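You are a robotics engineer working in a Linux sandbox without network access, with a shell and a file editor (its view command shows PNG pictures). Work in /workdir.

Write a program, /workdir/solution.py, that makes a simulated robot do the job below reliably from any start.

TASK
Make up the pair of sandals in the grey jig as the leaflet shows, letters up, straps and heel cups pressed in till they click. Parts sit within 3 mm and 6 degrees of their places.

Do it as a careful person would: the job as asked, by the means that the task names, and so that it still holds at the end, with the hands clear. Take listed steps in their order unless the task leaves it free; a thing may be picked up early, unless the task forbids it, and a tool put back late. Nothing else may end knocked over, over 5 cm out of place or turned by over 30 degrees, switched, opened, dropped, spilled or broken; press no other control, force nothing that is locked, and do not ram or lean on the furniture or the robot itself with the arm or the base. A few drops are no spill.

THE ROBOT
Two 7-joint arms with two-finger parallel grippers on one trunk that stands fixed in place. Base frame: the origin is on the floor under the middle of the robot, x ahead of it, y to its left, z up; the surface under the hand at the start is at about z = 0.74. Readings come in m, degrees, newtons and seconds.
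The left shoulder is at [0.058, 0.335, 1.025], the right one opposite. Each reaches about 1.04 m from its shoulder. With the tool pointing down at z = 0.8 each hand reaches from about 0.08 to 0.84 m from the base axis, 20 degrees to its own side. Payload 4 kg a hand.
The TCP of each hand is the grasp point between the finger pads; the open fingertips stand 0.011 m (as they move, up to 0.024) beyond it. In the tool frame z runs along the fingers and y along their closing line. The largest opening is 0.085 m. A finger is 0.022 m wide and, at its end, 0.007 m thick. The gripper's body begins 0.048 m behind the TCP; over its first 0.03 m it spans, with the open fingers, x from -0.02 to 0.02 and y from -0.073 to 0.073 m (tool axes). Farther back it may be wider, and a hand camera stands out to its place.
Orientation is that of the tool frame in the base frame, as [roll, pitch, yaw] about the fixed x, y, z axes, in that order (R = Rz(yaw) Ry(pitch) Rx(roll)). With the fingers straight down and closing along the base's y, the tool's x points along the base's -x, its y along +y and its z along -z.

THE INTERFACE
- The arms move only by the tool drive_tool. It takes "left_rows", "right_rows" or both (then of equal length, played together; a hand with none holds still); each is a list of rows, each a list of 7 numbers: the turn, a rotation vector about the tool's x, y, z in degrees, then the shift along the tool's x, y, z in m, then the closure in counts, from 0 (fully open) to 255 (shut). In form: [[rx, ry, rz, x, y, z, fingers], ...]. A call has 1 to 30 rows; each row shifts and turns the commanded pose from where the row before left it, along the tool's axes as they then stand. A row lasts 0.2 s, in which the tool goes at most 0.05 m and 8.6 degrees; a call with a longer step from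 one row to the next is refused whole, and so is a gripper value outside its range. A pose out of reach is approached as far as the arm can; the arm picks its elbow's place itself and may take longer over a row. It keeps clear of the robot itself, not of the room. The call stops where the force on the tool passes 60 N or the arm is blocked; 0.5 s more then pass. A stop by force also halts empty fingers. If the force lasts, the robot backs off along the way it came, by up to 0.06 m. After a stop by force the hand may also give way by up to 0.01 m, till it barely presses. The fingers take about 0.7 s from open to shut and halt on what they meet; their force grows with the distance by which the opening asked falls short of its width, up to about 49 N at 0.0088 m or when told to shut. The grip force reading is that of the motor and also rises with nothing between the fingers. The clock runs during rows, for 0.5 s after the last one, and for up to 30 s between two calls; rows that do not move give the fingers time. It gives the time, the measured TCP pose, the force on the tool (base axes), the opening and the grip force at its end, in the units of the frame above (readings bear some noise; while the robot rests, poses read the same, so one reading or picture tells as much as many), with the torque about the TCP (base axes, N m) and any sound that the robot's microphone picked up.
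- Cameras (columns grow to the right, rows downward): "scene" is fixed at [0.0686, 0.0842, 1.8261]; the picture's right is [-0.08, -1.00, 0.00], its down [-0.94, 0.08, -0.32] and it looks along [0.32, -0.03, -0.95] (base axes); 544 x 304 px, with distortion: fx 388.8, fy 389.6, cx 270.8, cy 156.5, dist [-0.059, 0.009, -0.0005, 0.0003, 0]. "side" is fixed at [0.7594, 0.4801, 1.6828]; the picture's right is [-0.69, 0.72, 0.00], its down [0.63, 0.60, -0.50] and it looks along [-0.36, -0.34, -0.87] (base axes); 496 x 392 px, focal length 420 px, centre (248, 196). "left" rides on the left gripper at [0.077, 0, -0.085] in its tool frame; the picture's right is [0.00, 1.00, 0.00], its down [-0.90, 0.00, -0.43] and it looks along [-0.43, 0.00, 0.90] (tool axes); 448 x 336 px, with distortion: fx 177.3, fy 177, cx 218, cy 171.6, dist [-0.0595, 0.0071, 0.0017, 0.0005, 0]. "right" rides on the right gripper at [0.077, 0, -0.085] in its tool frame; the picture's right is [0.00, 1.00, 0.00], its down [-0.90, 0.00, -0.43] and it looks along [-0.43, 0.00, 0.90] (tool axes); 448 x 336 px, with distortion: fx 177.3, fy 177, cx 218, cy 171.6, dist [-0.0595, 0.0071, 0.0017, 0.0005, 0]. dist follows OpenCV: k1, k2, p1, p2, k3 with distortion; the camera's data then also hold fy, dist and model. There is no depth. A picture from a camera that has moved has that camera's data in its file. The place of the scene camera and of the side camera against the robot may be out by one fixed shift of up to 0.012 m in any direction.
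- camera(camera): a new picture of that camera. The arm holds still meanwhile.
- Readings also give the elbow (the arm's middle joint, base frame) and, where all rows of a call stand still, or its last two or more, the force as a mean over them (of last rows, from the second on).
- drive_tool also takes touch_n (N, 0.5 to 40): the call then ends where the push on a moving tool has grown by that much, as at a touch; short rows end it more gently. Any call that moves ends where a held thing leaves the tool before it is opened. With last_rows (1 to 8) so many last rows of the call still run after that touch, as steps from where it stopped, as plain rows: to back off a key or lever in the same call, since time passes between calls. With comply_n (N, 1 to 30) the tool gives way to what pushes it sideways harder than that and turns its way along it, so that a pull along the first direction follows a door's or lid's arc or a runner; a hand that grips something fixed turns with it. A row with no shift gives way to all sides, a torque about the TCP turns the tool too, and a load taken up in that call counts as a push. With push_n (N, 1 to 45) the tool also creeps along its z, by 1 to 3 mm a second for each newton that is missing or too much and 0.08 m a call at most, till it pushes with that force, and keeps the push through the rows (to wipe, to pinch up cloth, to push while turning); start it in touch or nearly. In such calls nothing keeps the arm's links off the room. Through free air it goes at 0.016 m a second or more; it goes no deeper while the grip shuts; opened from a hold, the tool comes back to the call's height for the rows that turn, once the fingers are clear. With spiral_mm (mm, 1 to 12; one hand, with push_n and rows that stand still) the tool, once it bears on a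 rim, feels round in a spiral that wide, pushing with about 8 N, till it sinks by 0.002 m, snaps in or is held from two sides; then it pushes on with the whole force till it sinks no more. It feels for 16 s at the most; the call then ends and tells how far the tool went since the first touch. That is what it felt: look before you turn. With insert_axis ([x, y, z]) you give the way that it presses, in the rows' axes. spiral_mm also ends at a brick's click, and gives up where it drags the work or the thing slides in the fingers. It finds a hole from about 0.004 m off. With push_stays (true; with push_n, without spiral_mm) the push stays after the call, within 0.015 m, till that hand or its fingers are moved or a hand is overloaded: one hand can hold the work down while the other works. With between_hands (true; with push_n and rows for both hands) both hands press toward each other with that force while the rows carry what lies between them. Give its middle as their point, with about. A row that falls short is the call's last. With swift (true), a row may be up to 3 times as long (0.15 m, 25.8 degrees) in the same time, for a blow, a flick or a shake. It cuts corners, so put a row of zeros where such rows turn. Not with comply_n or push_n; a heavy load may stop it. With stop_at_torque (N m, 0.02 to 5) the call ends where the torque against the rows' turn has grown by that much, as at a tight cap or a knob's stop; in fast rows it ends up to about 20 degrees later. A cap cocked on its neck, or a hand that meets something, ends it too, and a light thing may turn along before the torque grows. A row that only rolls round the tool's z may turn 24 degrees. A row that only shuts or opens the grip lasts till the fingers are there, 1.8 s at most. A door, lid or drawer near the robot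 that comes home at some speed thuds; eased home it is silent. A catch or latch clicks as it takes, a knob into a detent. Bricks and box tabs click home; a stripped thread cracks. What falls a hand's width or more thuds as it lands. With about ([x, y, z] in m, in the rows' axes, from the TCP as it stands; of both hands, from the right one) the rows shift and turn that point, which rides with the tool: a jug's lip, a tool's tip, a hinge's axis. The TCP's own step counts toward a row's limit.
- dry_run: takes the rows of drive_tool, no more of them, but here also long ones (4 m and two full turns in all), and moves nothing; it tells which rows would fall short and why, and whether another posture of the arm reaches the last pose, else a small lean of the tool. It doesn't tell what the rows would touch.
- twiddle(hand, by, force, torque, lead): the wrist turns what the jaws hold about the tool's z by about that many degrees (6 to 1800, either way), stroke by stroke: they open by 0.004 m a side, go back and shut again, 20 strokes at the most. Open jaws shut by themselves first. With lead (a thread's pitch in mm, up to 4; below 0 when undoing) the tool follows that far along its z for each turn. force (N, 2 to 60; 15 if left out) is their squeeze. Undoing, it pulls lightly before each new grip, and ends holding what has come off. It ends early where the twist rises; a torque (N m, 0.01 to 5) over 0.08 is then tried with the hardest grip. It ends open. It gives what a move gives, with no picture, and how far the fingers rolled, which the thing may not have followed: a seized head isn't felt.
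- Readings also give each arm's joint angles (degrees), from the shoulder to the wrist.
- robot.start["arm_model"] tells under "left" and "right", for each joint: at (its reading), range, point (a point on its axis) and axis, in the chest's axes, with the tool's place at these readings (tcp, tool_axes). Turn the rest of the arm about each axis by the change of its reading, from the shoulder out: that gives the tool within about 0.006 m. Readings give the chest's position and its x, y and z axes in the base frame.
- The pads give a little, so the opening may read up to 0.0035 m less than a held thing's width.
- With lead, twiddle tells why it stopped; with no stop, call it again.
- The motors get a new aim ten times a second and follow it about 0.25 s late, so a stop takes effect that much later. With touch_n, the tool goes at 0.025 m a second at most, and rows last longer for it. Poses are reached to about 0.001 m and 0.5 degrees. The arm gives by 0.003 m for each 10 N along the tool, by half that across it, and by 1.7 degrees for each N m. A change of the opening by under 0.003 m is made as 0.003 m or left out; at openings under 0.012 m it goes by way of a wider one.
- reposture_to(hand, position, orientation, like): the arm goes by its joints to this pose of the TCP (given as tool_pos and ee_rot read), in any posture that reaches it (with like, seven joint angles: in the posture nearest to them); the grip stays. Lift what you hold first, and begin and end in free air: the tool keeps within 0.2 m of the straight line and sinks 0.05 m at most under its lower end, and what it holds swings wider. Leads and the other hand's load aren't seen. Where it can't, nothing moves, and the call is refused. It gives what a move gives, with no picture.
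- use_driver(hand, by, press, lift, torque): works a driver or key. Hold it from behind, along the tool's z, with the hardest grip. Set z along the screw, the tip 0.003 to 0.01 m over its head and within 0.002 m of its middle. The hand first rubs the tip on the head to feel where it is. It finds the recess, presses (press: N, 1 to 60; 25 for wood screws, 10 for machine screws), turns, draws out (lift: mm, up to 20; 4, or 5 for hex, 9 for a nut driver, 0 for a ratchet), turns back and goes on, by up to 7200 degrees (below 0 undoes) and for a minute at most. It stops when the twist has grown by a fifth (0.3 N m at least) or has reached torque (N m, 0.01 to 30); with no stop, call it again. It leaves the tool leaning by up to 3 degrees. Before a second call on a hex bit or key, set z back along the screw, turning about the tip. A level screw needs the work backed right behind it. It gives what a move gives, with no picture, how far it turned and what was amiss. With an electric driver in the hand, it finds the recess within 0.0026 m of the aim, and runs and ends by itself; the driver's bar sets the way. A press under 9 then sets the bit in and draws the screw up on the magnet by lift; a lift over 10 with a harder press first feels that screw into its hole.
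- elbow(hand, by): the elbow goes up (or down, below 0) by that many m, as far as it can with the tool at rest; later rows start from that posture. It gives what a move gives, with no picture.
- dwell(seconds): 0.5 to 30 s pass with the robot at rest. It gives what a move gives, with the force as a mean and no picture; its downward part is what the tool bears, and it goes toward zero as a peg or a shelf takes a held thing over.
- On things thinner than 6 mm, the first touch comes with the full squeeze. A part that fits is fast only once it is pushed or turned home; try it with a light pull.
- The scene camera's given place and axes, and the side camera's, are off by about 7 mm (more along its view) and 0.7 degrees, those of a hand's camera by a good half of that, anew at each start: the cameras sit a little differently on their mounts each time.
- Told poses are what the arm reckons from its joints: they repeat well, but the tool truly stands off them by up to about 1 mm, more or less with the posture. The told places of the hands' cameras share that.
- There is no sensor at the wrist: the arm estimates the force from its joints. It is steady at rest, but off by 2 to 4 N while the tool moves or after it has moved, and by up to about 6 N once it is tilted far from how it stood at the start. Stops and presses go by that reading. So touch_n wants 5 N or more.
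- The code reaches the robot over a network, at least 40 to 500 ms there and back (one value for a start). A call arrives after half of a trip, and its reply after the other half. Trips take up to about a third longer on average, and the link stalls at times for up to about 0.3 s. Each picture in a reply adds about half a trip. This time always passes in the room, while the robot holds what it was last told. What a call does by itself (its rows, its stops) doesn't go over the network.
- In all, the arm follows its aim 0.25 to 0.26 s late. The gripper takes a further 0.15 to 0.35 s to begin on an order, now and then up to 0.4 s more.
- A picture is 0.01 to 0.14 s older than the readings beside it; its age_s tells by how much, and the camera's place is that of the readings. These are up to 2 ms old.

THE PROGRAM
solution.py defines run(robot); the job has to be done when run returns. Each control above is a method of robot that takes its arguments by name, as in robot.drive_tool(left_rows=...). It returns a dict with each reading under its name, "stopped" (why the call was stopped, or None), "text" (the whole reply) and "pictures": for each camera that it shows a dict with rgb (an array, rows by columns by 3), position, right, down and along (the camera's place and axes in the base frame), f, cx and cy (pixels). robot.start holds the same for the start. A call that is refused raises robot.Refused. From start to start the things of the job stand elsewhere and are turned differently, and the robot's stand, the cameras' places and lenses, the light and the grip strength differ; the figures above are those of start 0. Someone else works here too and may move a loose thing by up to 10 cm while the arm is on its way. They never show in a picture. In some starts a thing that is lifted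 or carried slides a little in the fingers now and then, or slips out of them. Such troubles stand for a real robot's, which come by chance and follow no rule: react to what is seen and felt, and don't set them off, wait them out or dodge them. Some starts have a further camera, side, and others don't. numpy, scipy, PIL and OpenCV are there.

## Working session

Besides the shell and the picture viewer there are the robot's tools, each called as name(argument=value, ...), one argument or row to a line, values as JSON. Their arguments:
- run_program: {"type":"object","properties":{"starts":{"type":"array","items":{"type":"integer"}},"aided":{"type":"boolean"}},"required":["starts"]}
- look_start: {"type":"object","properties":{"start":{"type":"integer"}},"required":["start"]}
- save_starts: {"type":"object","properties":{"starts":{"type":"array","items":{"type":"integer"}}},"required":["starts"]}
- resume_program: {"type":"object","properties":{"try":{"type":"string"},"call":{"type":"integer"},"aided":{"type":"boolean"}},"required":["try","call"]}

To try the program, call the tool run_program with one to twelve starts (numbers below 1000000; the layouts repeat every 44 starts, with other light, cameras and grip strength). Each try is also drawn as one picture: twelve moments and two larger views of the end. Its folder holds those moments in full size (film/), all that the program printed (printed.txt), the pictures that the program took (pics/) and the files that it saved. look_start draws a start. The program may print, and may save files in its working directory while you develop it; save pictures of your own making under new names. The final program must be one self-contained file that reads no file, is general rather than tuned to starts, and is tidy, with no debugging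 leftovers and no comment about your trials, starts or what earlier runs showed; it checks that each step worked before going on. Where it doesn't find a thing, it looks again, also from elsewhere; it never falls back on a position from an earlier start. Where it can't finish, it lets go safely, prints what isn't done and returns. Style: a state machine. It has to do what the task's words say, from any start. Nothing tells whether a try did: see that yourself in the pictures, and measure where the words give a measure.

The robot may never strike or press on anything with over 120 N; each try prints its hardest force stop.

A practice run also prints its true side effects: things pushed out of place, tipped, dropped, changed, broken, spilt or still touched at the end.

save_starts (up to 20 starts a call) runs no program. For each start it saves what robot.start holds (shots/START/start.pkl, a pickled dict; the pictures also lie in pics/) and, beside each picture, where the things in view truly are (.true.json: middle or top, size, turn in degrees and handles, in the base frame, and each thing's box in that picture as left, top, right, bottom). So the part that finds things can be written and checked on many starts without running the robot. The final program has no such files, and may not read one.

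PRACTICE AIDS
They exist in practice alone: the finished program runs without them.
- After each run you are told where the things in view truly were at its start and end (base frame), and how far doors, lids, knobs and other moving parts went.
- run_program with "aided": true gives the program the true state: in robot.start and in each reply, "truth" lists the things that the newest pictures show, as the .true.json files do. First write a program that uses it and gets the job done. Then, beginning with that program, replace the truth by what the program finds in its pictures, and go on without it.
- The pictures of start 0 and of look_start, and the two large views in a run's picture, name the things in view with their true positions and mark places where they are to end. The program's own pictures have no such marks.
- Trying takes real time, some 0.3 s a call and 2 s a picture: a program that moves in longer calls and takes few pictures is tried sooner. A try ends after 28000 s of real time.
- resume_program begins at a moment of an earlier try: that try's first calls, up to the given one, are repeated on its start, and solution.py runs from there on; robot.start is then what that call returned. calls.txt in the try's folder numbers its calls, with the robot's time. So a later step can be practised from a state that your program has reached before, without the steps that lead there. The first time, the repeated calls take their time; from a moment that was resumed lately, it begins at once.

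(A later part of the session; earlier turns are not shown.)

```bash
cd /workdir; cat src/20_vision.py src/30_find.py
```

```text
# ---------------------------------------------------------------- pictures

# Each colour's hue, saturation and brightness: where the likeness rises from and to, and falls from and to.
ANY, LIT = (-900, -800, 800, 900), (0.05, 0.12, 8, 9)
COLOURS = {"red": ((-25, -12, 10, 19), (0.25, 0.55, 2, 3), LIT),
           "orange": ((12, 18, 27, 32), (0.53, 0.68, 2, 3), LIT),
           "yellow": ((33, 41, 58, 70), (0.42, 0.62, 2, 3), LIT),
           "green": ((88, 118, 160, 180), (0.2, 0.4, 2, 3), LIT),
           "blue": ((206, 217, 240, 260), (0.12, 0.42, 2, 3), LIT),
           "black": (ANY, (-2, -1, 0.15, 0.35), (-2, -1, 0.2, 0.45)),
           "white": (ANY, (-2, -1, 0.22, 0.36), (0.3, 0.8, 8, 9)),
           "cork": ((23, 29, 36, 42), (0.35, 0.5, 2, 3), LIT),
           "grey": (ANY, (-2, -1, 0.14, 0.28), (0.15, 0.3, 8, 9)),
           "tan": ((26, 34, 55, 70), (0.12, 0.25, 0.5, 0.6), LIT),
           "slate": ((180, 198, 220, 240), (0.12, 0.25, 2, 3), LIT)}
JIG_COLOUR = np.array([0.537, 0.569, 0.543])


def likeness(rgb, colour):
    """How well each pixel of a float picture has the colour, from 0 to 1."""
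    hue, saturation, value = cv2.split(cv2.cvtColor(rgb, cv2.COLOR_RGB2HSV))
    channels = (hue + 60) % 360 - 60, saturation + (value - 0.5) / 4, value  # highlights are paler
    return np.minimum.reduce([np.interp(channel, knots, (0, 1, 1, 0))
                              for channel, knots in zip(channels, COLOURS[colour])])


class Camera:
    """What has been learnt about one hand's camera: its true mount, its colour balance and where
    it sees the bench. Every other pose is given in the bench's frame."""

    def __init__(self):
        self.mount, self.gains, self.bench = CAMERA_MOUNT, np.ones(3, np.float32), shift(AHEAD)


@dataclass
class Edges:
    """Points on a shape's edges, how their pictures move across the edge as they move (px per mm),
    and how far off the edge was seen (px, nan where none was)."""
    points: np.ndarray
    slopes: np.ndarray
    gaps: np.ndarray

    @staticmethod
    def joined(many):
        return Edges(*(np.concatenate(column) for column in zip(*((e.points, e.slopes, e.gaps) for e in many))))

    def jacobian(self, pivot):
        return np.hstack([np.radians(np.cross(self.points - pivot, self.slopes)), self.slopes])

    def support(self, within=1.2):
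        """The share of the points whose edge is seen where it should be."""
        return np.sum(np.abs(self.gaps) < within) / max(len(self.gaps), 12)


class View:
    """One picture of a hand's camera."""

    def __init__(self, picture, camera, opening):
        self.camera, self.opening, self.raw = camera, opening, np.asarray(picture["rgb"])
        told = frame(picture["right"], picture["down"], picture["along"], 1000 * np.array(picture["position"]))
        self.tool_in_base = rigid(told) @ inverse(CAMERA_MOUNT)
        self.focal = np.array([picture["f"], picture.get("fy", picture["f"])])
        self.middle = np.array([picture["cx"], picture["cy"]]) - 0.5
        self.lens = np.array(picture.get("dist", np.zeros(5)), float)
        self.size = np.array(self.raw.shape[1::-1])

    @property
    def tool(self):
        return inverse(self.camera.bench) @ self.tool_in_base

    @property
    def pose(self):
        return self.tool @ self.camera.mount

    @property
    def eye(self):
        return self.pose[:3, 3]

    @cached_property
    def rgb(self):
        return cv2.GaussianBlur(self.raw.astype(np.float32) / 255, (0, 0), 0.5)

    @cached_property
    def past_hand(self):
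        """A mask of the pixels that surely show something else than the hand."""
        hand = Shape([corners(limits) for limits in gripper_boxes(self.opening)[:FRONT_BOXES]])
        return 1 - cv2.dilate(self.silhouette(hand, self.tool)[0], np.ones((13, 13), np.uint8))

    def mask(self, colour):
        return (likeness(self.rgb * self.camera.gains, colour) > 0.5).astype(np.uint8)

    def sample(self, pixels):
        pixels = np.clip(pixels, -9, 9999).astype(np.float32)
        colours = cv2.remap(self.rgb, pixels, None, cv2.INTER_CUBIC, borderMode=cv2.BORDER_REPLICATE)
        return np.maximum(colours, 0) * self.camera.gains

    def distortion(self, flat):
        k1, k2, p1, p2, k3 = self.lens
        x, y = flat[..., 0], flat[..., 1]
        r = x * x + y * y
        radial = r * (k1 + r * (k2 + r * k3))
        return np.stack([x * radial + 2 * p1 * x * y + p2 * (r + 2 * x * x),
                         y * radial + 2 * p2 * x * y + p1 * (r + 2 * y * y)], axis=-1)

    def project(self, points):
        local = moved(inverse(self.pose), points)
        flat = np.clip(local[..., :2] / np.maximum(local[..., 2:], 1), -3, 3)
        return (flat + self.distortion(flat)) * self.focal + self.middle

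    def rays(self, pixels):
        seen = flat = (np.asarray(pixels) - self.middle) / self.focal
        for _ in range(8):
            flat = seen - self.distortion(flat)
        return unit(np.insert(flat, 2, 1, axis=-1) @ self.pose[:3, :3].T)

    def in_picture(self, points):
        pixels = self.project(points)
        return np.all((pixels > 2) & (pixels < self.size - 3), axis=-1)

    def sees(self, points, screens=()):
        """Which points are in the picture and hidden neither by the hand nor by the screens,
        each of which is a pose with boxes."""
        seen = self.in_picture(points)
        for pose, boxes in [(self.tool, gripper_boxes(self.opening)[:FRONT_BOXES]), *screens]:
            back = inverse(pose)
            seen[seen] = ~behind_boxes(moved(back, self.eye), moved(back, points[seen]), boxes)
        return seen

    def silhouette(self, shape, pose, zoom=1):
        """The shape's mask, its vertices in that mask, and the sides of its pieces' outlines."""
        pixels = (self.project(moved(pose, shape.vertices)) * zoom).astype(np.float32)
        fixed = np.round(pixels * 16).astype(np.int32)
        mask, sides = np.zeros(self.size[::-1] * zoom, np.uint8), []
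        for first, end in zip(shape.starts, shape.starts[1:]):
            hull = (first + cv2.convexHull(pixels[first:end], returnPoints=False)[:, 0]).tolist()
            cv2.fillConvexPoly(mask, fixed[hull], 1, shift=4)
            sides += zip(hull, hull[1:] + hull[:1])
        return mask, pixels, np.array(sides)

    def outline(self, shape, pose):
        """Points on the shape's outline, and the outward directions there in the picture."""
        zoom = 3
        mask, pixels, sides = self.silhouette(shape, pose, zoom)
        run = np.r_[0, np.cumsum(length(pixels[sides[:, 1]] - pixels[sides[:, 0]]))]
        stations = np.arange(0.5, run[-1], max(1.5 * zoom, run[-1] / 1500))
        side = np.searchsorted(run, stations) - 1
        share = ((stations - run[side]) / (run[side + 1] - run[side]))[:, None]
        a, b = sides[side].T
        along = pixels[b] - pixels[a]
        normals = unit(along[:, ::-1] * (1, -1))
        free = np.ones(len(a), bool)
        for step in (0.7, 2.0):
            probe = np.round(pixels[a] + share * along + normals * step * zoom).astype(int)
            free &= mask[tuple(np.clip(probe, 0, self.size * zoom - 1).T[::-1])] == 0
        points = shape.vertices[a] + share * (shape.vertices[b] - shape.vertices[a])
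        return moved(pose, points[free]), normals[free]

    def facing_marks(self, marks, pose):
        """The marks that face the camera: points, outward directions in the picture, contrasts."""
        points = moved(pose, marks[:, :3])
        outward, face = marks[:, 3:6] @ pose[:3, :3].T, marks[:, 6:9] @ pose[:3, :3].T
        along = self.project(points + 0.5 * np.cross(outward, face)) - self.project(points)
        facing = np.sum(unit(self.eye - points) * face, axis=1) > 0.2
        return points[facing], unit(along[:, ::-1] * (1, -1))[facing], marks[facing, 9]

    def edges(self, shape, pose, reach, screens=(), on_hand=False):
        """Looks for the shape's edges within reach (px) of where the pose puts them."""
        if shape.marks is None:
            points, normals = self.outline(shape, pose)
            contrast = np.zeros(len(points))
        else:
            points, normals, contrast = self.facing_marks(shape.marks, pose)
        seen = self.in_picture(points) if on_hand else self.sees(points, screens)
        points, normals, contrast = points[seen], normals[seen], contrast[seen, None]
        if not len(points):
            return Edges(points, points, np.zeros(0))
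        steps = np.arange(-reach - 1.5, reach + 1.6, 0.5)
        colours = self.sample(self.project(points)[:, None] + normals[:, None] * steps[:, None])
        change = np.gradient(colours, axis=1) / (colours.mean(axis=(1, 2), keepdims=True) + 0.08)
        brightness = change.mean(axis=2)
        tint = length(change - brightness[..., None])
        strength = np.where(contrast == 0, np.hypot(brightness, tint), contrast * brightness)
        merit = np.sqrt(np.abs(strength[:, 3:-3]))
        if shape.marks is None:
            like = likeness(colours, shape.colour)
            merit *= np.maximum(like[:, :-6], like[:, 1:-5]) - np.minimum(like[:, 5:-1], like[:, 6:]) > 0.35
        gaps = best_peaks(strength[:, 2:-2], merit, steps[3:-3])
        local = moved(inverse(self.pose), points)
        slopes = np.column_stack([normals, -np.sum(normals * local[:, :2], axis=1) / local[:, 2]])
        return Edges(points, (slopes * self.focal[0] / local[:, 2:]) @ self.pose[:3, :3].T, gaps)


def best_peaks(strength, merit, steps):
    """For each profile of edge strength, the step of the nearby peak with most merit."""
    before, here, after = strength[:, :-2], strength[:, 1:-1], strength[:, 2:]
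    merit = merit * (here >= before) * (here > after) * (here > 0.015) * np.exp(-(steps / (steps[-1] + 1)) ** 2)
    best = np.arange(len(merit)), merit.argmax(axis=1)
    bend = np.minimum(before[best] - 2 * here[best] + after[best], -1e-9)
    return np.where(merit[best] > 0, steps[best[1]] + 0.25 * (before[best] - after[best]) / bend, np.nan)


def robust_step(jacobian, gaps, scale, stiffness, strain=0.0):
    """The least-squares step that closes the gaps, with little regard for those far beyond the
    scale, against springs of that stiffness that already bear the strain."""
    found = np.isfinite(gaps)
    jacobian, gaps, step = jacobian[found], gaps[found], np.zeros(jacobian.shape[1])
    for _ in range(4):
        weighted = jacobian.T / (1 + ((gaps - jacobian @ step) / scale) ** 2)
        step = np.linalg.solve(weighted @ jacobian + np.diag(stiffness), weighted @ gaps - stiffness * strain)
    return step


FREE = np.array([0.05, 0.05, 0.05, 0.3, 0.3, 0.3])
LEVEL = np.array([1e6, 1e6, 20, 2, 2, 10])
COARSE, FINE = (9, 7, 5, 4, 3), (3, 2, 2)


def fit(shape, pose, views, screens=(), reaches=COARSE + FINE, stiffness=FREE):
    """Draws the shape's pose onto its edges in the views; gives the pose and those edges."""
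    for reach in reaches:
        edges = Edges.joined([view.edges(shape, pose, reach, screens) for view in views])
        pivot = moved(pose, shape.centre)
        with_swelling = np.column_stack([edges.jacobian(pivot), np.ones(len(edges.gaps))])
        step = robust_step(with_swelling, edges.gaps, reach / 4, np.r_[stiffness, 10 if reach < 4 else 1e3])
        pose = nudged(pose, step[:6], pivot)
    return pose, Edges.joined([view.edges(shape, pose, 2, screens) for view in views])


def rough_mount(view):
    """The shift of the camera on its mount that best explains where the fingertips show."""
    marks = pad_shape(view.opening).marks
    offsets = lattice(box((-9, 9), (-9, 9), (-12, 12)), 0.9)
    inside, outside = (view.sample(view.project(moved(view.tool, points - offsets[:, None]))).mean(axis=2)
                       for points in (marks[:, :3] - marks[:, 3:6], marks[:, :3] + marks[:, 3:6]))
    contrast = np.clip((inside - outside) / (inside + outside + 0.02), -0.1, 0.25)
    evenness = np.abs(inside / (np.median(inside, axis=1, keepdims=True) + 1e-3) - 1).clip(0, 1)
    return shift(offsets[(contrast - 0.1 * evenness).mean(axis=1).argmax()]) @ view.camera.mount


def calibrate(camera, views):
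    """Fits the camera's mount to the fingertips and, with it, the bench's pose to the fixtures;
    sets the gains so that the jig shows in its own grey. Tells whether the fixtures were seen."""
    stiffness = np.r_[np.full(3, 4.0), np.full(3, 0.2), 1e7, 1e7, np.full(4, 0.01)]
    camera.mount, guess = CAMERA_MOUNT, camera.bench
    camera.mount = rough_mount(views[0])
    for reach in (9, 7, 5, 4, 3, 2, 2, 2):
        rows, gaps = [], []
        for view in views:
            axes = np.kron(np.eye(2), view.pose[:3, :3])
            pads = view.edges(pad_shape(view.opening), view.tool, 3, on_hand=True)
            fixtures = view.edges(BENCH, ORIGIN, reach)
            rows += [np.hstack([-pads.jacobian(view.eye) @ axes, np.zeros((len(pads.gaps), 6))]),
                     np.hstack([-fixtures.jacobian(view.eye) @ axes, fixtures.jacobian(0)])]
            gaps += [pads.gaps, fixtures.gaps]
        error = inverse(CAMERA_MOUNT) @ camera.mount
        strain = np.r_[rotation_vector(error), error[:3, 3], np.zeros(6)]
        step = robust_step(np.vstack(rows), np.concatenate(gaps), reach / 5, stiffness, strain)
        camera.mount = camera.mount @ shift(step[3:6]) @ turn(step[:3])
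        camera.bench = camera.bench @ shift(step[9:]) @ turn(step[6:9])
    if Edges.joined([view.edges(BENCH, ORIGIN, 2) for view in views]).support() < 0.55:
        camera.mount, camera.bench = CAMERA_MOUNT, guess
        return False
    points = lattice(box((-100, 100), (-110, 110), (12, 12)), 12)
    colours = np.vstack([view.sample(view.project(points)[None])[0][view.sees(points)] for view in views])
    camera.gains = (camera.gains * JIG_COLOUR / np.median(colours, axis=0)).astype(np.float32)
    return True


# ---------------------------------------------------------------- finding things

class TopView:
    """The pictures laid onto a level plane, each spot from the one that sees it most steeply."""

    def __init__(self, views, limits, height, pitch):
        self.corner, self.pitch = np.r_[limits[0, :2], height], pitch
        cells = np.indices(((limits[1] - limits[0])[:2] / pitch).astype(int)).transpose(1, 2, 0)
        points = self.corner + np.insert(cells * pitch, 2, 0, axis=-1)
        self.rgb, steepest = np.zeros(points.shape, np.float32), np.zeros(points.shape[:2])
        for view in views:
            pixels = view.project(points).astype(np.float32)
            steep = unit(view.eye - points)[..., 2] * cv2.remap(view.past_hand, pixels, None, cv2.INTER_NEAREST)
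            better = steep > np.maximum(steepest, 0.4)
            self.rgb[better], steepest[better] = view.sample(pixels)[better], steep[better]
        self.seen = steepest > 0

    def matches(self, patches, headings, count):
        """The poses at which patches, each a colour with convex pieces, stand out best."""
        half = int(max(length(piece).max() for _, pieces in patches for piece in pieces) / self.pitch) + 4
        scores = np.zeros((len(headings), *self.seen.shape), np.float32)
        for colour, pieces in patches:
            like = np.where(self.seen, likeness(self.rgb, colour), 0.2).astype(np.float32)
            for score, heading in zip(scores, headings):
                inside = np.zeros((2 * half + 1,) * 2, np.float32)
                for piece in pieces:
                    cells = np.round(moved(turn(Z, heading), piece)[:, 1::-1] / self.pitch + half)
                    cv2.fillConvexPoly(inside, cv2.convexHull(cells.astype(np.int32)), 1)
                border = cv2.dilate(inside, np.ones((7, 7), np.uint8)) - inside
                score += cv2.filter2D(like, -1, inside / inside.sum() - border / border.sum(),
                                      borderType=cv2.BORDER_CONSTANT)
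        best, poses = scores.max(axis=0), []
        while len(poses) < count and best.max() > 0.15:
            i, j = np.unravel_index(best.argmax(), best.shape)
            poses.append(shift(self.corner + (i * self.pitch, j * self.pitch, 0))
                         @ turn(Z, headings[scores[:, i, j].argmax()]))
            cv2.circle(best, (int(j), int(i)), int(60 / self.pitch), 0, -1)
        return poses


def guess_bench(views):
    """Where the jig, the holders and the racks show together."""
    patches = [(colour, [corners(limits) for limits in boxes])
               for colour, boxes in (("grey", [JIG]), ("tan", HOLDERS), ("slate", RACKS))]
    top_view = TopView(views, box((-400, 400), (-750, 750), (0, 0)), 12, 5)
    poses = top_view.matches(patches, np.arange(-45, 46, 1.5), 1)
    return poses[0] @ shift(0, 0, -12) if poses else ORIGIN


def find_leaflet(views):
    """The box in which the leaflet stands; where its foot doesn't show, all that is behind the jig."""
    top_view = TopView(views, box((130, 240), (-440, 440), (0, 0)), 0, 2)
    paper = (likeness(top_view.rgb, "grey") + likeness(top_view.rgb, "white") > 0.5) & top_view.seen
    cells = np.argwhere(cv2.morphologyEx(paper.astype(np.uint8), cv2.MORPH_OPEN, np.ones((2, 40), np.uint8)))
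    if not len(cells) or np.ptp(cells[:, 1]) < 150:
        return box((150, 450), (-400, 400), (0, LEAFLET_HEIGHT))
    low, high = top_view.corner[:2] + top_view.pitch * np.array([cells.min(axis=0), cells.max(axis=0)])
    return box((low[0] - 4, 450), (low[1] - 40, high[1] + 40), (0, LEAFLET_HEIGHT))


def views_of(point, views, count=4):
    """The nearest views that show the point."""
    around = point + ring(0, 0, 0, 20, 6)
    showing = [view for view in views if view.sees(around).mean() > 0.8]
    return sorted(showing, key=lambda view: length(view.eye - point))[:count]


def blobs(view, colour):
    """The patches of a colour over the work area: their pixels, their places and their areas."""
    mask = view.mask(colour)
    count, labels = cv2.connectedComponents(cv2.dilate(mask, np.ones((3, 3), np.uint8)))
    pixels, labels = np.argwhere(mask)[:, ::-1], labels[mask > 0]
    for label in np.flatnonzero(np.bincount(labels, minlength=count) >= 12):
        own = pixels[labels == label]
        ray = view.rays((own.min(axis=0) + own.max(axis=0)) / 2)
        distance = (view.eye[2] - 18) / max(-ray[2], 0.1)
        place = view.eye + ray * distance
        if within(WORK_AREA, place):
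            yield own, place, len(own) * (distance / view.focal[0]) ** 2 * (ray @ view.pose[:3, 2]) ** 3


def guess_poses(shape, place, sightings, count=6):
    """Poses that bring the shape's body onto patches of pixels, each given with its view. From
    many starting turns, its points and the patches' rays are drawn to their nearest partners."""
    body = thinned(shape.cloud, shape.radius / 5.5) - shape.centre
    body = body[np.linspace(0, len(body) - 1, 70).astype(int)]
    turns = Rotation.random(160, random_state=0).as_matrix()
    centres = np.tile(place, (len(turns), 1))
    sightings = [(view, view.rays(pixels[np.linspace(0, len(pixels) - 1, 70).astype(int)]))
                 for view, pixels in sightings]
    for scale, stiffness in ((30, 1e6), (15, 300), (10, 30), (8, 30), (6, 30), (5, 30), (4, 30), (3, 30), (3, 30)):
        arms = body @ turns.transpose(0, 2, 1)
        normal, pull, costs = np.diag([stiffness] * 3 + [0.3] * 3), 0, 0
        for view, rays in sightings:
            closeness = unit(arms + centres[:, None] - view.eye) @ rays.T
            paired_arms = np.hstack([arms, np.take_along_axis(arms, closeness.argmax(axis=1)[..., None], axis=1)])
            paired_rays = np.hstack([rays[closeness.argmax(axis=2)], np.broadcast_to(rays, (len(turns), 70, 3))])
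            offsets = paired_arms + centres[:, None] - view.eye
            misses = length(np.cross(offsets, paired_rays))
            costs = costs + np.log1p((misses / scale) ** 2).mean(axis=1)
            across = unit(np.cross(paired_rays, view.pose[:3, 0]))
            for direction in (across, np.cross(paired_rays, across)):
                jacobian = np.concatenate([np.cross(paired_arms, direction), direction], axis=2)
                weighted = (jacobian / (1 + (misses[..., None] / scale) ** 2)).transpose(0, 2, 1)
                normal = normal + weighted @ jacobian
                pull = pull - weighted @ np.sum(offsets * direction, axis=2, keepdims=True)
        steps = 1.4 * np.linalg.solve(normal, pull)[..., 0]
        turns, centres = Rotation.from_rotvec(steps[:, :3]).as_matrix() @ turns, centres + steps[:, 3:]
    poses = []
    for index in np.argsort(costs):
        pose = frame(*turns[index].T, centres[index]) @ shift(-shape.centre)
        if len(poses) < count and all(shape.difference(pose, other)[1] > 20 for other in poses):
            poses.append(pose)
    return poses
```

```bash
cd /workdir; cat src/35_scene.py src/50_arm.py src/60_plan.py
```

```text
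# ---------------------------------------------------------------- what is where

@dataclass(eq=False)
class Part:
    name: str
    pose: np.ndarray
    fitted: bool = False

    @property
    def shape(self):
        return SHAPES[self.name]

    @property
    def centre(self):
        return moved(self.pose, self.shape.centre)

    @property
    def cloud(self):
        return moved(self.pose, self.shape.cloud)


class Relief:
    """Heights over the bench, in cells of 1 mm."""
    CORNER, SIZE = np.array([-300, -800]), np.array([760, 1600])

    def __init__(self, parts=(), boxes=(), leaflet=None, floor=0.0):
        self.heights = np.full(self.SIZE, floor, np.float32)
        for limits in boxes:
            self.raise_to(limits, limits[1, 2])
        if leaflet is not None:
            slope = LEAFLET_SLOPE * (np.arange(self.SIZE[0]) + self.CORNER[0] - leaflet[0, 0])
            self.raise_to(leaflet, np.minimum(slope, LEAFLET_HEIGHT)[:, None])
        for part in parts:
            np.maximum.at(self.heights, self.cells(part.cloud), part.cloud[:, 2])
        self.spread = {}

    def cells(self, points):
        return tuple(np.clip(points[..., i] + (0.5 - self.CORNER[i]), 0, self.SIZE[i] - 1).astype(int) for i in (0, 1))

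    def raise_to(self, limits, heights):
        area = tuple(slice(low, high + 1) for low, high in self.cells(limits))
        self.heights[area] = np.maximum(self.heights[area], np.broadcast_to(heights, self.SIZE)[area])

    def under(self, points, radius=1):
        """The greatest height within the radius of each point."""
        if radius not in self.spread:
            kernel = length(np.indices((2 * radius + 1,) * 2).T - radius) < radius + 0.5
            self.spread[radius] = cv2.dilate(self.heights, kernel.astype(np.uint8))
        return self.spread[radius][self.cells(points)]

    def room(self, poses, points, radius):
        """For each pose, how far the points stay above everything within the radius."""
        placed = moved(poses.astype(np.float32), points.astype(np.float32))
        return (placed[..., 2] - self.under(placed, radius)).min(axis=-1)


class Scene:
    """The parts whose places are known, and the leaflet."""

    def __init__(self):
        self.parts, self.leaflet = [], find_leaflet([])

    def named(self, name):
        return [part for part in self.parts if part.name == name]

    def loose(self, but=None):
        return [part for part in self.parts if not part.fitted and part is not but]

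    def missing(self, name):
        return (1 if isinstance(SHAPES[name], Sole) else 2) - len(self.named(name))

    def relief(self, but=None):
        return Relief([part for part in self.parts if part is not but], [*FIXTURES, *NEIGHBOURS], self.leaflet)

    def screens(self, point, but=None):
        """What may hide something at the point."""
        near = [(part.pose, part.shape.boxes) for part in self.parts
                if part is not but and length(part.centre - point) < part.shape.radius + 70]
        return [(pose, boxes + [[0.7], [-0.7]]) for pose, boxes in [(ORIGIN, FIXTURES), *near]]

    def best_fit(self, shape, guesses, views, but=None):
        """The best pose that the guesses lead to, and the share of its edges that is seen, less a
        penalty where it would stick in the fixtures."""
        best, fixtures = (None, 0), Relief(boxes=FIXTURES)
        for guess in guesses:
            place = moved(guess, shape.centre)
            showing = views_of(place, views)
            if showing:
                pose, edges = fit(shape, guess, showing, self.screens(place, but))
                sunk = -fixtures.room(pose, shape.body, 0)
                best = max(best, (pose, edges.support() - np.interp(sunk, (2.5, 6), (0, 0.1))), key=lambda b: b[1])
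        return best

    def refit(self, part, views):
        """Follows a part that has stayed about where it was; tells whether it has."""
        guesses = [part.pose]
        if isinstance(part.shape, Cushion):
            guesses += [shift(part.centre) @ turn(axis, 55) for axis in (Z, *ring(0, 0, 0, 1, 5))]
        pose, support = self.best_fit(part.shape, guesses, views, part)
        if support > part.shape.least_support:
            part.pose = pose
        return support > part.shape.least_support

    def coloured_things(self, shape, views):
        """Yields the best fit of the shape to each patch of its colour that no known part explains."""
        patches = [(view, *blob) for view in views for blob in blobs(view, shape.colour)
                   if not within(self.leaflet, blob[1])]
        tried = [part.centre for part in self.parts if part.shape is shape]
        for view, _, place, area in sorted(patches, key=lambda patch: length(patch[0].eye - patch[2])):
            if 100 < area < 3.5 * shape.radius ** 2 and all(length(place - other) > shape.radius for other in tried):
                tried.append(place)
                sightings = []
                for other in views_of(place, views):
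                    near = [pixels for seer, pixels, spot, _ in patches
                            if seer is other and length(spot - place) < shape.radius + 10]
                    sightings += [(other, np.vstack(near))] if near else []
                if len(sightings) > 1:
                    yield self.best_fit(shape, guess_poses(shape, place, sightings), views)

    def soles(self, shape, views):
        """Yields the best fit of a sole to each of the places that look most like it."""
        top_view = TopView(views, WORK_AREA, 24, 3)
        for guess in top_view.matches([(shape.colour, shape.pieces)], np.arange(0, 360, 6), 4):
            yield self.best_fit(shape, [guess @ shift(0, 0, -4) @ turn(X, roll) for roll in (0, 20, -20)], views)

    def search(self, name, views):
        """Adds the parts of that name which show in the views, as far as any are missing."""
        shape = SHAPES[name]
        if self.missing(name):
            fits = (self.soles if isinstance(shape, Sole) else self.coloured_things)(shape, views)
            for pose, support in sorted(fits, key=lambda result: -result[1]):
                if support > shape.least_support and self.missing(name):
                    found = Part(name, pose)
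                    if all(length(found.centre - part.centre) > shape.radius * 0.8 for part in self.named(name)):
                        self.parts.append(found)

    def update(self, parts, views):
        """Finds these parts afresh in the views, and any others that are missing."""
        for part in parts:
            if not self.refit(part, views):
                self.parts.remove(part)
        for name in reversed(SHAPES):
            self.search(name, views)


# ---------------------------------------------------------------- the arms

SHOULDER = np.array([58.0, 335.0, 1025.0])
UPPER_ARM, FOREARM, WRIST_TO_TOOL = 421.0, 314.0, 309.0
DOWN = turn(X, 180)  # fingers down, the camera on the far side
REST = np.array([330.0, 540.0, 1040.0])
REST_JOINTS = [-105, 20, -80, 100, 20, 76, 35]


def swing_and_heading(pose):
    """A tool's turn, split into the swing of its fingers from straight down and its heading."""
    swing = unit(np.cross(-Z, pose[:3, 2])) * angle_between(-Z, pose[:3, 2])
    level = turn(-swing) @ pose
    return swing, np.degrees(np.arctan2(level[1, 0], level[0, 0]))


def sweep(start, end, long_way):
    """Tool poses on the straight line to the end; the heading goes the short or the long way round."""
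    (swing, heading), (end_swing, end_heading) = swing_and_heading(start), swing_and_heading(end)
    change = wrapped(end_heading - heading)
    change -= long_way * np.copysign(360, change)
    count = int(max(abs(change), length(end_swing - swing)) / 36) + 1
    return [shift(start[:3, 3] + share * (end - start)[:3, 3]) @ turn(swing + share * (end_swing - swing))
            @ turn(Z, heading + share * change) @ DOWN for share in np.arange(1, count + 1) / count]


def in_steps(start, poses, stride, degrees):
    """The way through the poses, cut into steps no longer than these."""
    steps = []
    for end in poses:
        way, rotation = (end - start)[:3, 3], rotation_vector(inverse(start) @ end)
        count = int(max(length(way) / stride, length(rotation) / degrees)) + 1
        steps += [shift(share * way) @ start @ turn(share * rotation) for share in np.arange(1, count + 1) / count]
        start = end
    return steps


class Arm:
    """One arm with its gripper and camera."""

    def __init__(self, robot, hand):
        self.robot, self.hand, self.camera = robot, hand, Camera()
        self.shoulder = SHOULDER * (1, SIDE[hand], 1)
        self.asked_opening, self.bias, self.clicked = OPEN, np.zeros(3), False
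        self.note(robot.start)

    def note(self, reply):
        self.reply = reply
        self.position = 1000 * np.array(reply[f"{self.hand}_tool_pos"])
        axes = Rotation.from_euler("xyz", reply[f"{self.hand}_ee_rot"], degrees=True).as_matrix()
        self.tool_in_base = frame(*axes.T, self.position + self.bias)
        self.opening = 1000 * reply[f"{self.hand}_width"]
        self.twist = -SIDE[self.hand] * reply[f"{self.hand}_joint angles"][6]
        self.clicked |= "snap" in reply["text"] or "click" in reply["text"]

    @property
    def pose(self):
        return inverse(self.camera.bench) @ self.tool_in_base

    @property
    def resting_pose(self):
        return inverse(self.camera.bench) @ shift(REST * (1, SIDE[self.hand], 1)) @ DOWN

    def rest(self):
        """Goes out of the other arm's way, into a posture far from the joints' ends."""
        position = REST * (1, SIDE[self.hand], 1) / 1000
        self.note(self.robot.reposture_to(hand=self.hand, position=position.tolist(), orientation=[180, 0, 0],
                                          like=REST_JOINTS))

    def look(self):
        view = View(self.robot.camera(camera=self.hand)["pictures"][self.hand], self.camera, self.opening)
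        self.tool_in_base = view.tool_in_base
        self.bias = view.tool_in_base[:3, 3] - self.position
        return view

    def posture(self, tools):
        """For tool poses, with the elbow up and a little out: how far the wrist is from the
        shoulder, how far it is bent and how far the hand is twisted."""
        tools = self.camera.bench @ tools
        way = tools[..., :3, 3] - WRIST_TO_TOOL * tools[..., :3, 2] - self.shoulder
        span, along = length(way)[..., None], unit(way)
        level = unit(np.cross(Z, along))
        elbow_side = unit(np.cross(along, level) + 0.6 * SIDE[self.hand] * level)
        cosine = np.clip((span ** 2 + FOREARM ** 2 - UPPER_ARM ** 2) / (2 * span * FOREARM), -1, 1)
        forearm = cosine * along - np.sqrt(1 - cosine ** 2) * elbow_side
        x, y, z = np.moveaxis(np.sum(tools[..., :3, :3] * forearm[..., None], axis=-2), -1, 0)
        return span[..., 0], np.degrees(np.arccos(np.clip(z, -1, 1))), np.degrees(np.arctan2(y, x))

    def strain(self, tools):
        """How awkward tool poses are: 0 for easy ones, infinite for those out of reach."""
        span, bend, twist = self.posture(tools)
        strain = (np.interp(span, (250, 320, 670, 722), (1, 0, 0, 1)) + np.interp(bend, (95, 115), (0, 1))
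                  + np.interp(np.abs(twist), (0, 140, 180), (0, 0.1, 0.5)))
        return np.where((span > 250) & (span < 722) & (bend < 115), strain, np.inf)

    def within_reach(self, tool):
        """The tool pose, moved level toward or away from the shoulder as far as need be."""
        for _ in range(30):
            span = self.posture(tool)[0]
            wrist = moved(tool, -WRIST_TO_TOOL * Z)
            outward = unit((wrist - moved(inverse(self.camera.bench), self.shoulder)) * (1, 1, 0))
            tool = shift(outward * (np.clip(span, 265, 722) - span)) @ tool
        return tool

    def rows(self, poses):
        closure = 255 * (1 - self.asked_opening / OPEN)
        steps = [inverse(a) @ b for a, b in zip([self.pose, *poses], poses)]
        return [np.r_[rotation_vector(step), step[:3, 3] / 1000, closure].tolist() for step in steps]

    def can_follow(self, poses):
        try:
            return "every row is in reach" in self.robot.dry_run(**{f"{self.hand}_rows": self.rows(poses)})["text"]
        except self.robot.Refused:
            return False

    def drive(self, rows, **options):
        for first in range(0, len(rows), 30):
            self.note(self.robot.drive_tool(**{f"{self.hand}_rows": rows[first:first + 30]}, **options))
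            if self.reply["stopped"]:
                return False
        return True

    def follow(self, poses, stride=45, **options):
        """Moves the tool through the poses; tells whether it went all the way unstopped."""
        return self.drive(self.rows(in_steps(self.pose, poses, stride, 8)), **options)

    def feel(self, poses, touch):
        """Moves slowly through the poses, one by one, up to a touch; gives the distance left."""
        for pose in poses:
            if not self.follow([pose], stride=3, touch_n=touch):
                break
        return length((self.pose - poses[-1])[:3, 3])

    def stay(self, rows, **options):
        return self.drive([[0] * 6 + [255 * (1 - self.asked_opening / OPEN)]] * rows, **options)

    def grip(self, opening):
        if opening != self.asked_opening:
            self.asked_opening = float(opening)
            self.stay(2)


# ---------------------------------------------------------------- planning

STANDOFF = 30.0
PARKING_DROP = 4.0
STEEPEST_TILT = 62.0
TIP_ROOM, BODY_ROOM = 0.7, 3.0


@lru_cache(maxsize=None)
def hand_points(opening):
    """Points on the fingertips, and sparser ones on the rest of the hand."""
    def skin(limits, pitch):
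        points = lattice(limits, pitch)
        return points[~within(limits, points)]
    boxes = gripper_boxes(opening)
    tips = np.vstack([skin(limits, 4.4) for limits in boxes[:TIP_BOXES]])
    tips = tips[(tips[:, 2] > fingertip(opening) - 9) | (np.abs(tips[:, 0]) > 7)]
    return tips, np.vstack([skin(limits, 16 if limits[0, 2] > -200 else 40) for limits in boxes[TIP_BOXES:]])


def hand_room(relief, tools, openings, margin=1, body=True):
    """For each tool pose, how far the hand could sink before it comes too close to anything."""
    openings = np.broadcast_to(np.round(np.minimum(openings, OPEN)), len(tools))
    room = np.zeros(len(tools))
    for opening in np.unique(openings):
        some, (tips, rest) = openings == opening, hand_points(opening)
        room[some] = relief.room(tools[some], tips, margin) - TIP_ROOM
        if body:
            room[some] = np.minimum(room[some], relief.room(tools[some], rest, 8) - BODY_ROOM)
    return room


@lru_cache(maxsize=None)
def grasps_of(shape):
    """All the ways to hold a shape: tool poses in its frame, widths between the pads and costs."""
    grasps = []
    for pinch in shape.pinches:
        sideways = unit(np.cross(Z, pinch.axis)) if abs(pinch.axis[2]) < 0.999 else X
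        base = frame(sideways, pinch.axis, np.cross(sideways, pinch.axis), np.mean(pinch.patch, axis=0))
        for pitch in pinch.pitches:
            pose = base @ turn(Y, pitch)
            patch, cloud = moved(inverse(pose), pinch.patch), moved(inverse(pose), shape.cloud)
            for aside in (-7, -3.5, 0, 3.5, 7):
                lane = cloud[np.abs(cloud[:, 0] - aside) < PAD_HALF_WIDTH + 0.5]
                for depth in (-0.5, 0.7, 1.7, 2.7, 3.7, 5, 6.5, 9):
                    inset = np.minimum(PAD_HALF_WIDTH - np.abs(patch[:, 0] - aside), depth - patch[:, 2])
                    cover = np.clip(inset / 2 + 0.25, 0, 1).mean()
                    ys = lane[lane[:, 2] < depth + 0.5, 1]
                    held, others = ys[np.abs(ys) < pinch.reach], ys[np.abs(ys) >= pinch.reach]
                    if cover > 0.35 and len(held) and np.all(np.abs(others) > pinch.reach + 4 + FINGER_THICKNESS):
                        width = np.ptp(held)
                        tool = pose @ shift(aside, held.min() + width / 2, depth - fingertip(width))
                        cost = pinch.cost + 1.6 * (1 - cover) + 0.03 * abs(aside)
                        grasps += [(tool, width, cost), (tool @ turn(Z, 180), width, cost)]
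    return tuple(np.array(column) for column in zip(*grasps))


def tilt_cost(fingers_up):
    """What it costs to tilt the tool so that its fingers have this upward part."""
    tilt = np.degrees(np.arccos(np.clip(-fingers_up, -1, 1)))
    return np.where(tilt < STEEPEST_TILT, 0.003 * tilt + 0.5 * (tilt / 60) ** 2, np.inf)


@dataclass
class Plan:
    """How a part is to be taken to a goal."""
    arm: Arm
    goal: np.ndarray  # the part's pose there
    grasp: np.ndarray  # the tool's pose in the part's frame
    width: float
    opening: float
    drop: float  # how far above the goal the part is let go
    cost: float

    @property
    def release(self):
        return shift(Z * self.drop) @ self.goal @ self.grasp


class Planner:
    """Plans the moving of one part among all the others."""

    def __init__(self, scene, part, arms, failures):
        self.part, self.shape, self.arms, self.failures = part, part.shape, arms, failures
        self.relief = scene.relief(but=part)

    def effort(self, arm, tools):
        """What tool poses cost the arm, the more the nearer they are to ones that have failed."""
        effort = arm.strain(tools) + 0.003 * np.maximum(0, -SIDE[arm.hand] * tools[:, 1, 3])
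        for failed in (pose for culprit, pose in self.failures if culprit is arm):
            alike = np.sum(tools[:, :3, :3] * failed[:3, :3], axis=(1, 2)) > 1 + 2 * np.cos(np.radians(20))
            effort += 1.0 * (alike & (length(tools[:, :3, 3] - failed[:3, 3]) < 30))
        return effort

    def pickups(self, pose, goals, like):
        """The best grasps that are free where the part lies: poses, widths, openings and costs."""
        grasps, widths, costs = grasps_of(self.shape)
        ups = np.unique(np.round(goals[:, 2, :3], 2), axis=0)
        costs = costs + tilt_cost(grasps[:, :3, 2] @ pose[2, :3]) + tilt_cost(grasps[:, :3, 2] @ ups.T).min(axis=1)
        if like is not None:
            costs = costs + np.interp(length(rotation_vector(inverse(like) @ pose @ grasps)), (8, 180), (0, 6))
        index = np.flatnonzero(np.isfinite(costs))
        index = index[hand_room(self.relief, pose @ grasps[index], widths[index], body=False) > 0]
        gaps = np.repeat((12.0, 6.0), len(index))
        index = np.tile(index, 2)
        tools, openings = pose @ grasps[index], np.minimum(widths[index] + gaps, OPEN)
        costs = costs[index] + 0.4 * (gaps < 10)
        for margin, penalty in ((1, np.inf), (2, 0.5), (4, 0.3)):
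            costs[hand_room(self.relief, tools, openings, margin, body=False) < 0] += penalty
        best = np.argsort(costs)[:min(1200, np.isfinite(costs).sum())]
        for back in (0, STANDOFF):
            best = best[hand_room(self.relief, tools[best] @ shift(0, 0, -back), openings[best]) > 0]
        best = best[:400]
        return grasps[index[best]], widths[index[best]], openings[best], costs[best]

    def deliver(self, pickups, pose, goals, most_drop):
        """The best plan that takes the part from the pose to one of the goals by one of the pickups."""
        grasps, widths, openings, costs = pickups
        plans = []
        for arm in self.arms if len(grasps) else ():
            which, where = np.indices((len(grasps), len(goals))).reshape(2, -1)
            starts, ends = pose @ grasps, goals[where] @ grasps[which]
            totals = ((costs + self.effort(arm, starts))[which] + self.effort(arm, ends)
                      + np.where(np.isfinite(tilt_cost(ends[:, 2, 2])), 0, np.inf)
                      + np.abs(arm.posture(starts)[2][which] - arm.posture(ends)[2]) / 700)
            best = np.argsort(totals)[:min(800, np.isfinite(totals).sum())]
            which, where, ends, totals = which[best], where[best], ends[best], totals[best]
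            drops = -np.minimum.reduce([hand_room(self.relief, ends, openings[which], 2), np.zeros(len(best)),
                                        hand_room(self.relief, ends, widths[which], 2, body=False)])
            totals += np.where(drops < most_drop, 0.6 * drops / most_drop, np.inf)
            if np.isfinite(totals).any():
                i = totals.argmin()
                plans.append(Plan(arm, goals[where[i]], grasps[which[i]], widths[which[i]], openings[which[i]],
                                  drops[i], totals[i]))
        return min(plans, key=lambda plan: plan.cost, default=None)

    def plan(self, pose, goal, most_drop, like=None, pickups=None):
        """The best plan from the pose to the goal, or None; like is a tool pose to keep close to."""
        goals = goal @ self.shape.symmetries
        return self.deliver(pickups or self.pickups(pose, goals, like), pose, goals, most_drop)

    def free_spots(self):
        """Poses in which the part would lie flat on a free spot off the jig, each with a cost."""
        heights = self.relief.heights
        even = (cv2.morphologyEx(heights, cv2.MORPH_GRADIENT, np.ones((3, 3), np.uint8)) == 0).astype(np.uint8)
        allowed = Relief(boxes=[BENCH_TOP, JIG], floor=-1).heights == 0
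        freedom = cv2.distanceTransform(even * allowed, cv2.DIST_L2, 5)
        spots = lattice(BENCH_TOP * (1, 1, 0), 5)
        spots = spots[freedom[self.relief.cells(spots)] > 14]
        spots[:, 2] = self.relief.under(spots)
        found = []
        for heading in range(0, 1 if isinstance(self.shape, Cushion) else 360, 30):
            lying = turn(Z, heading) @ self.shape.lying @ shift(-self.shape.centre)
            outline = moved(lying, thinned(self.shape.vertices, 4))
            margins = freedom[self.relief.cells(spots[:, None] + outline)].min(axis=1)
            costs = np.where(margins > 4, 0.04 * np.maximum(0, 20 - margins), np.inf)
            costs += length(spots - self.part.centre) / 900 + length(spots) / 1500
            for _ in range(5):
                if np.isfinite(costs).any():
                    spot = spots[costs.argmin()]
                    found.append((costs.min(), shift(spot - Z * outline[:, 2].min()) @ lying))
                    costs[length(spots - spot) < 60] = np.inf
        return sorted(found, key=lambda pair: pair[0])

    def parking(self, step=None, pickups=None):
        """The best plan that lays the part down elsewhere, if possible so that the step can go on
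        from there. Its cost includes that of the step."""
        spots = self.free_spots()
        if not spots:
            return None
        pickups = pickups or self.pickups(self.part.pose, spots[0][1] @ self.shape.symmetries, None)
        for i, (cost, spot) in enumerate(spots):
            onward = step and i < 36 and self.plan(spot, step.goal, step.most_drop)
            spots[i] = cost + (onward.cost if onward else 6), spot
        plans = []
        for cost, spot in sorted(spots, key=lambda pair: pair[0]):
            plan = len(plans) < 6 and self.plan(self.part.pose, spot, PARKING_DROP, pickups=pickups)
            if plan:
                plan.cost += cost
                plans.append(plan)
        return min(plans, key=lambda plan: plan.cost, default=None)


def routes(arm, start, end, relief, load=None):
    """The two ways, by the sense in which the hand turns, from one tool pose up, over everything
    and down to another; the likelier one first. The load is points in the tool's frame."""
    twist = arm.twist if start is None else arm.posture(start)[2]
    start = arm.pose if start is None else start
    change = wrapped(swing_and_heading(end)[1] - swing_and_heading(start)[1])
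    likely = abs(arm.posture(end)[2] - twist - change) > 180
    for long_way in (likely, not likely):
        poses = [start, *sweep(start, end, long_way)]
        samples = np.array(in_steps(start, poses, 10, 4))
        room = hand_room(relief, samples, arm.opening, 8)
        if load is not None:
            room = np.minimum(room, relief.room(samples, load, 8))
        cruise = np.max(samples[:, 2, 3] + 12 - room, where=room < 12, initial=-np.inf)
        yield [shift(Z * max(0, cruise - pose[2, 3])) @ pose for pose in poses] + [end]
```

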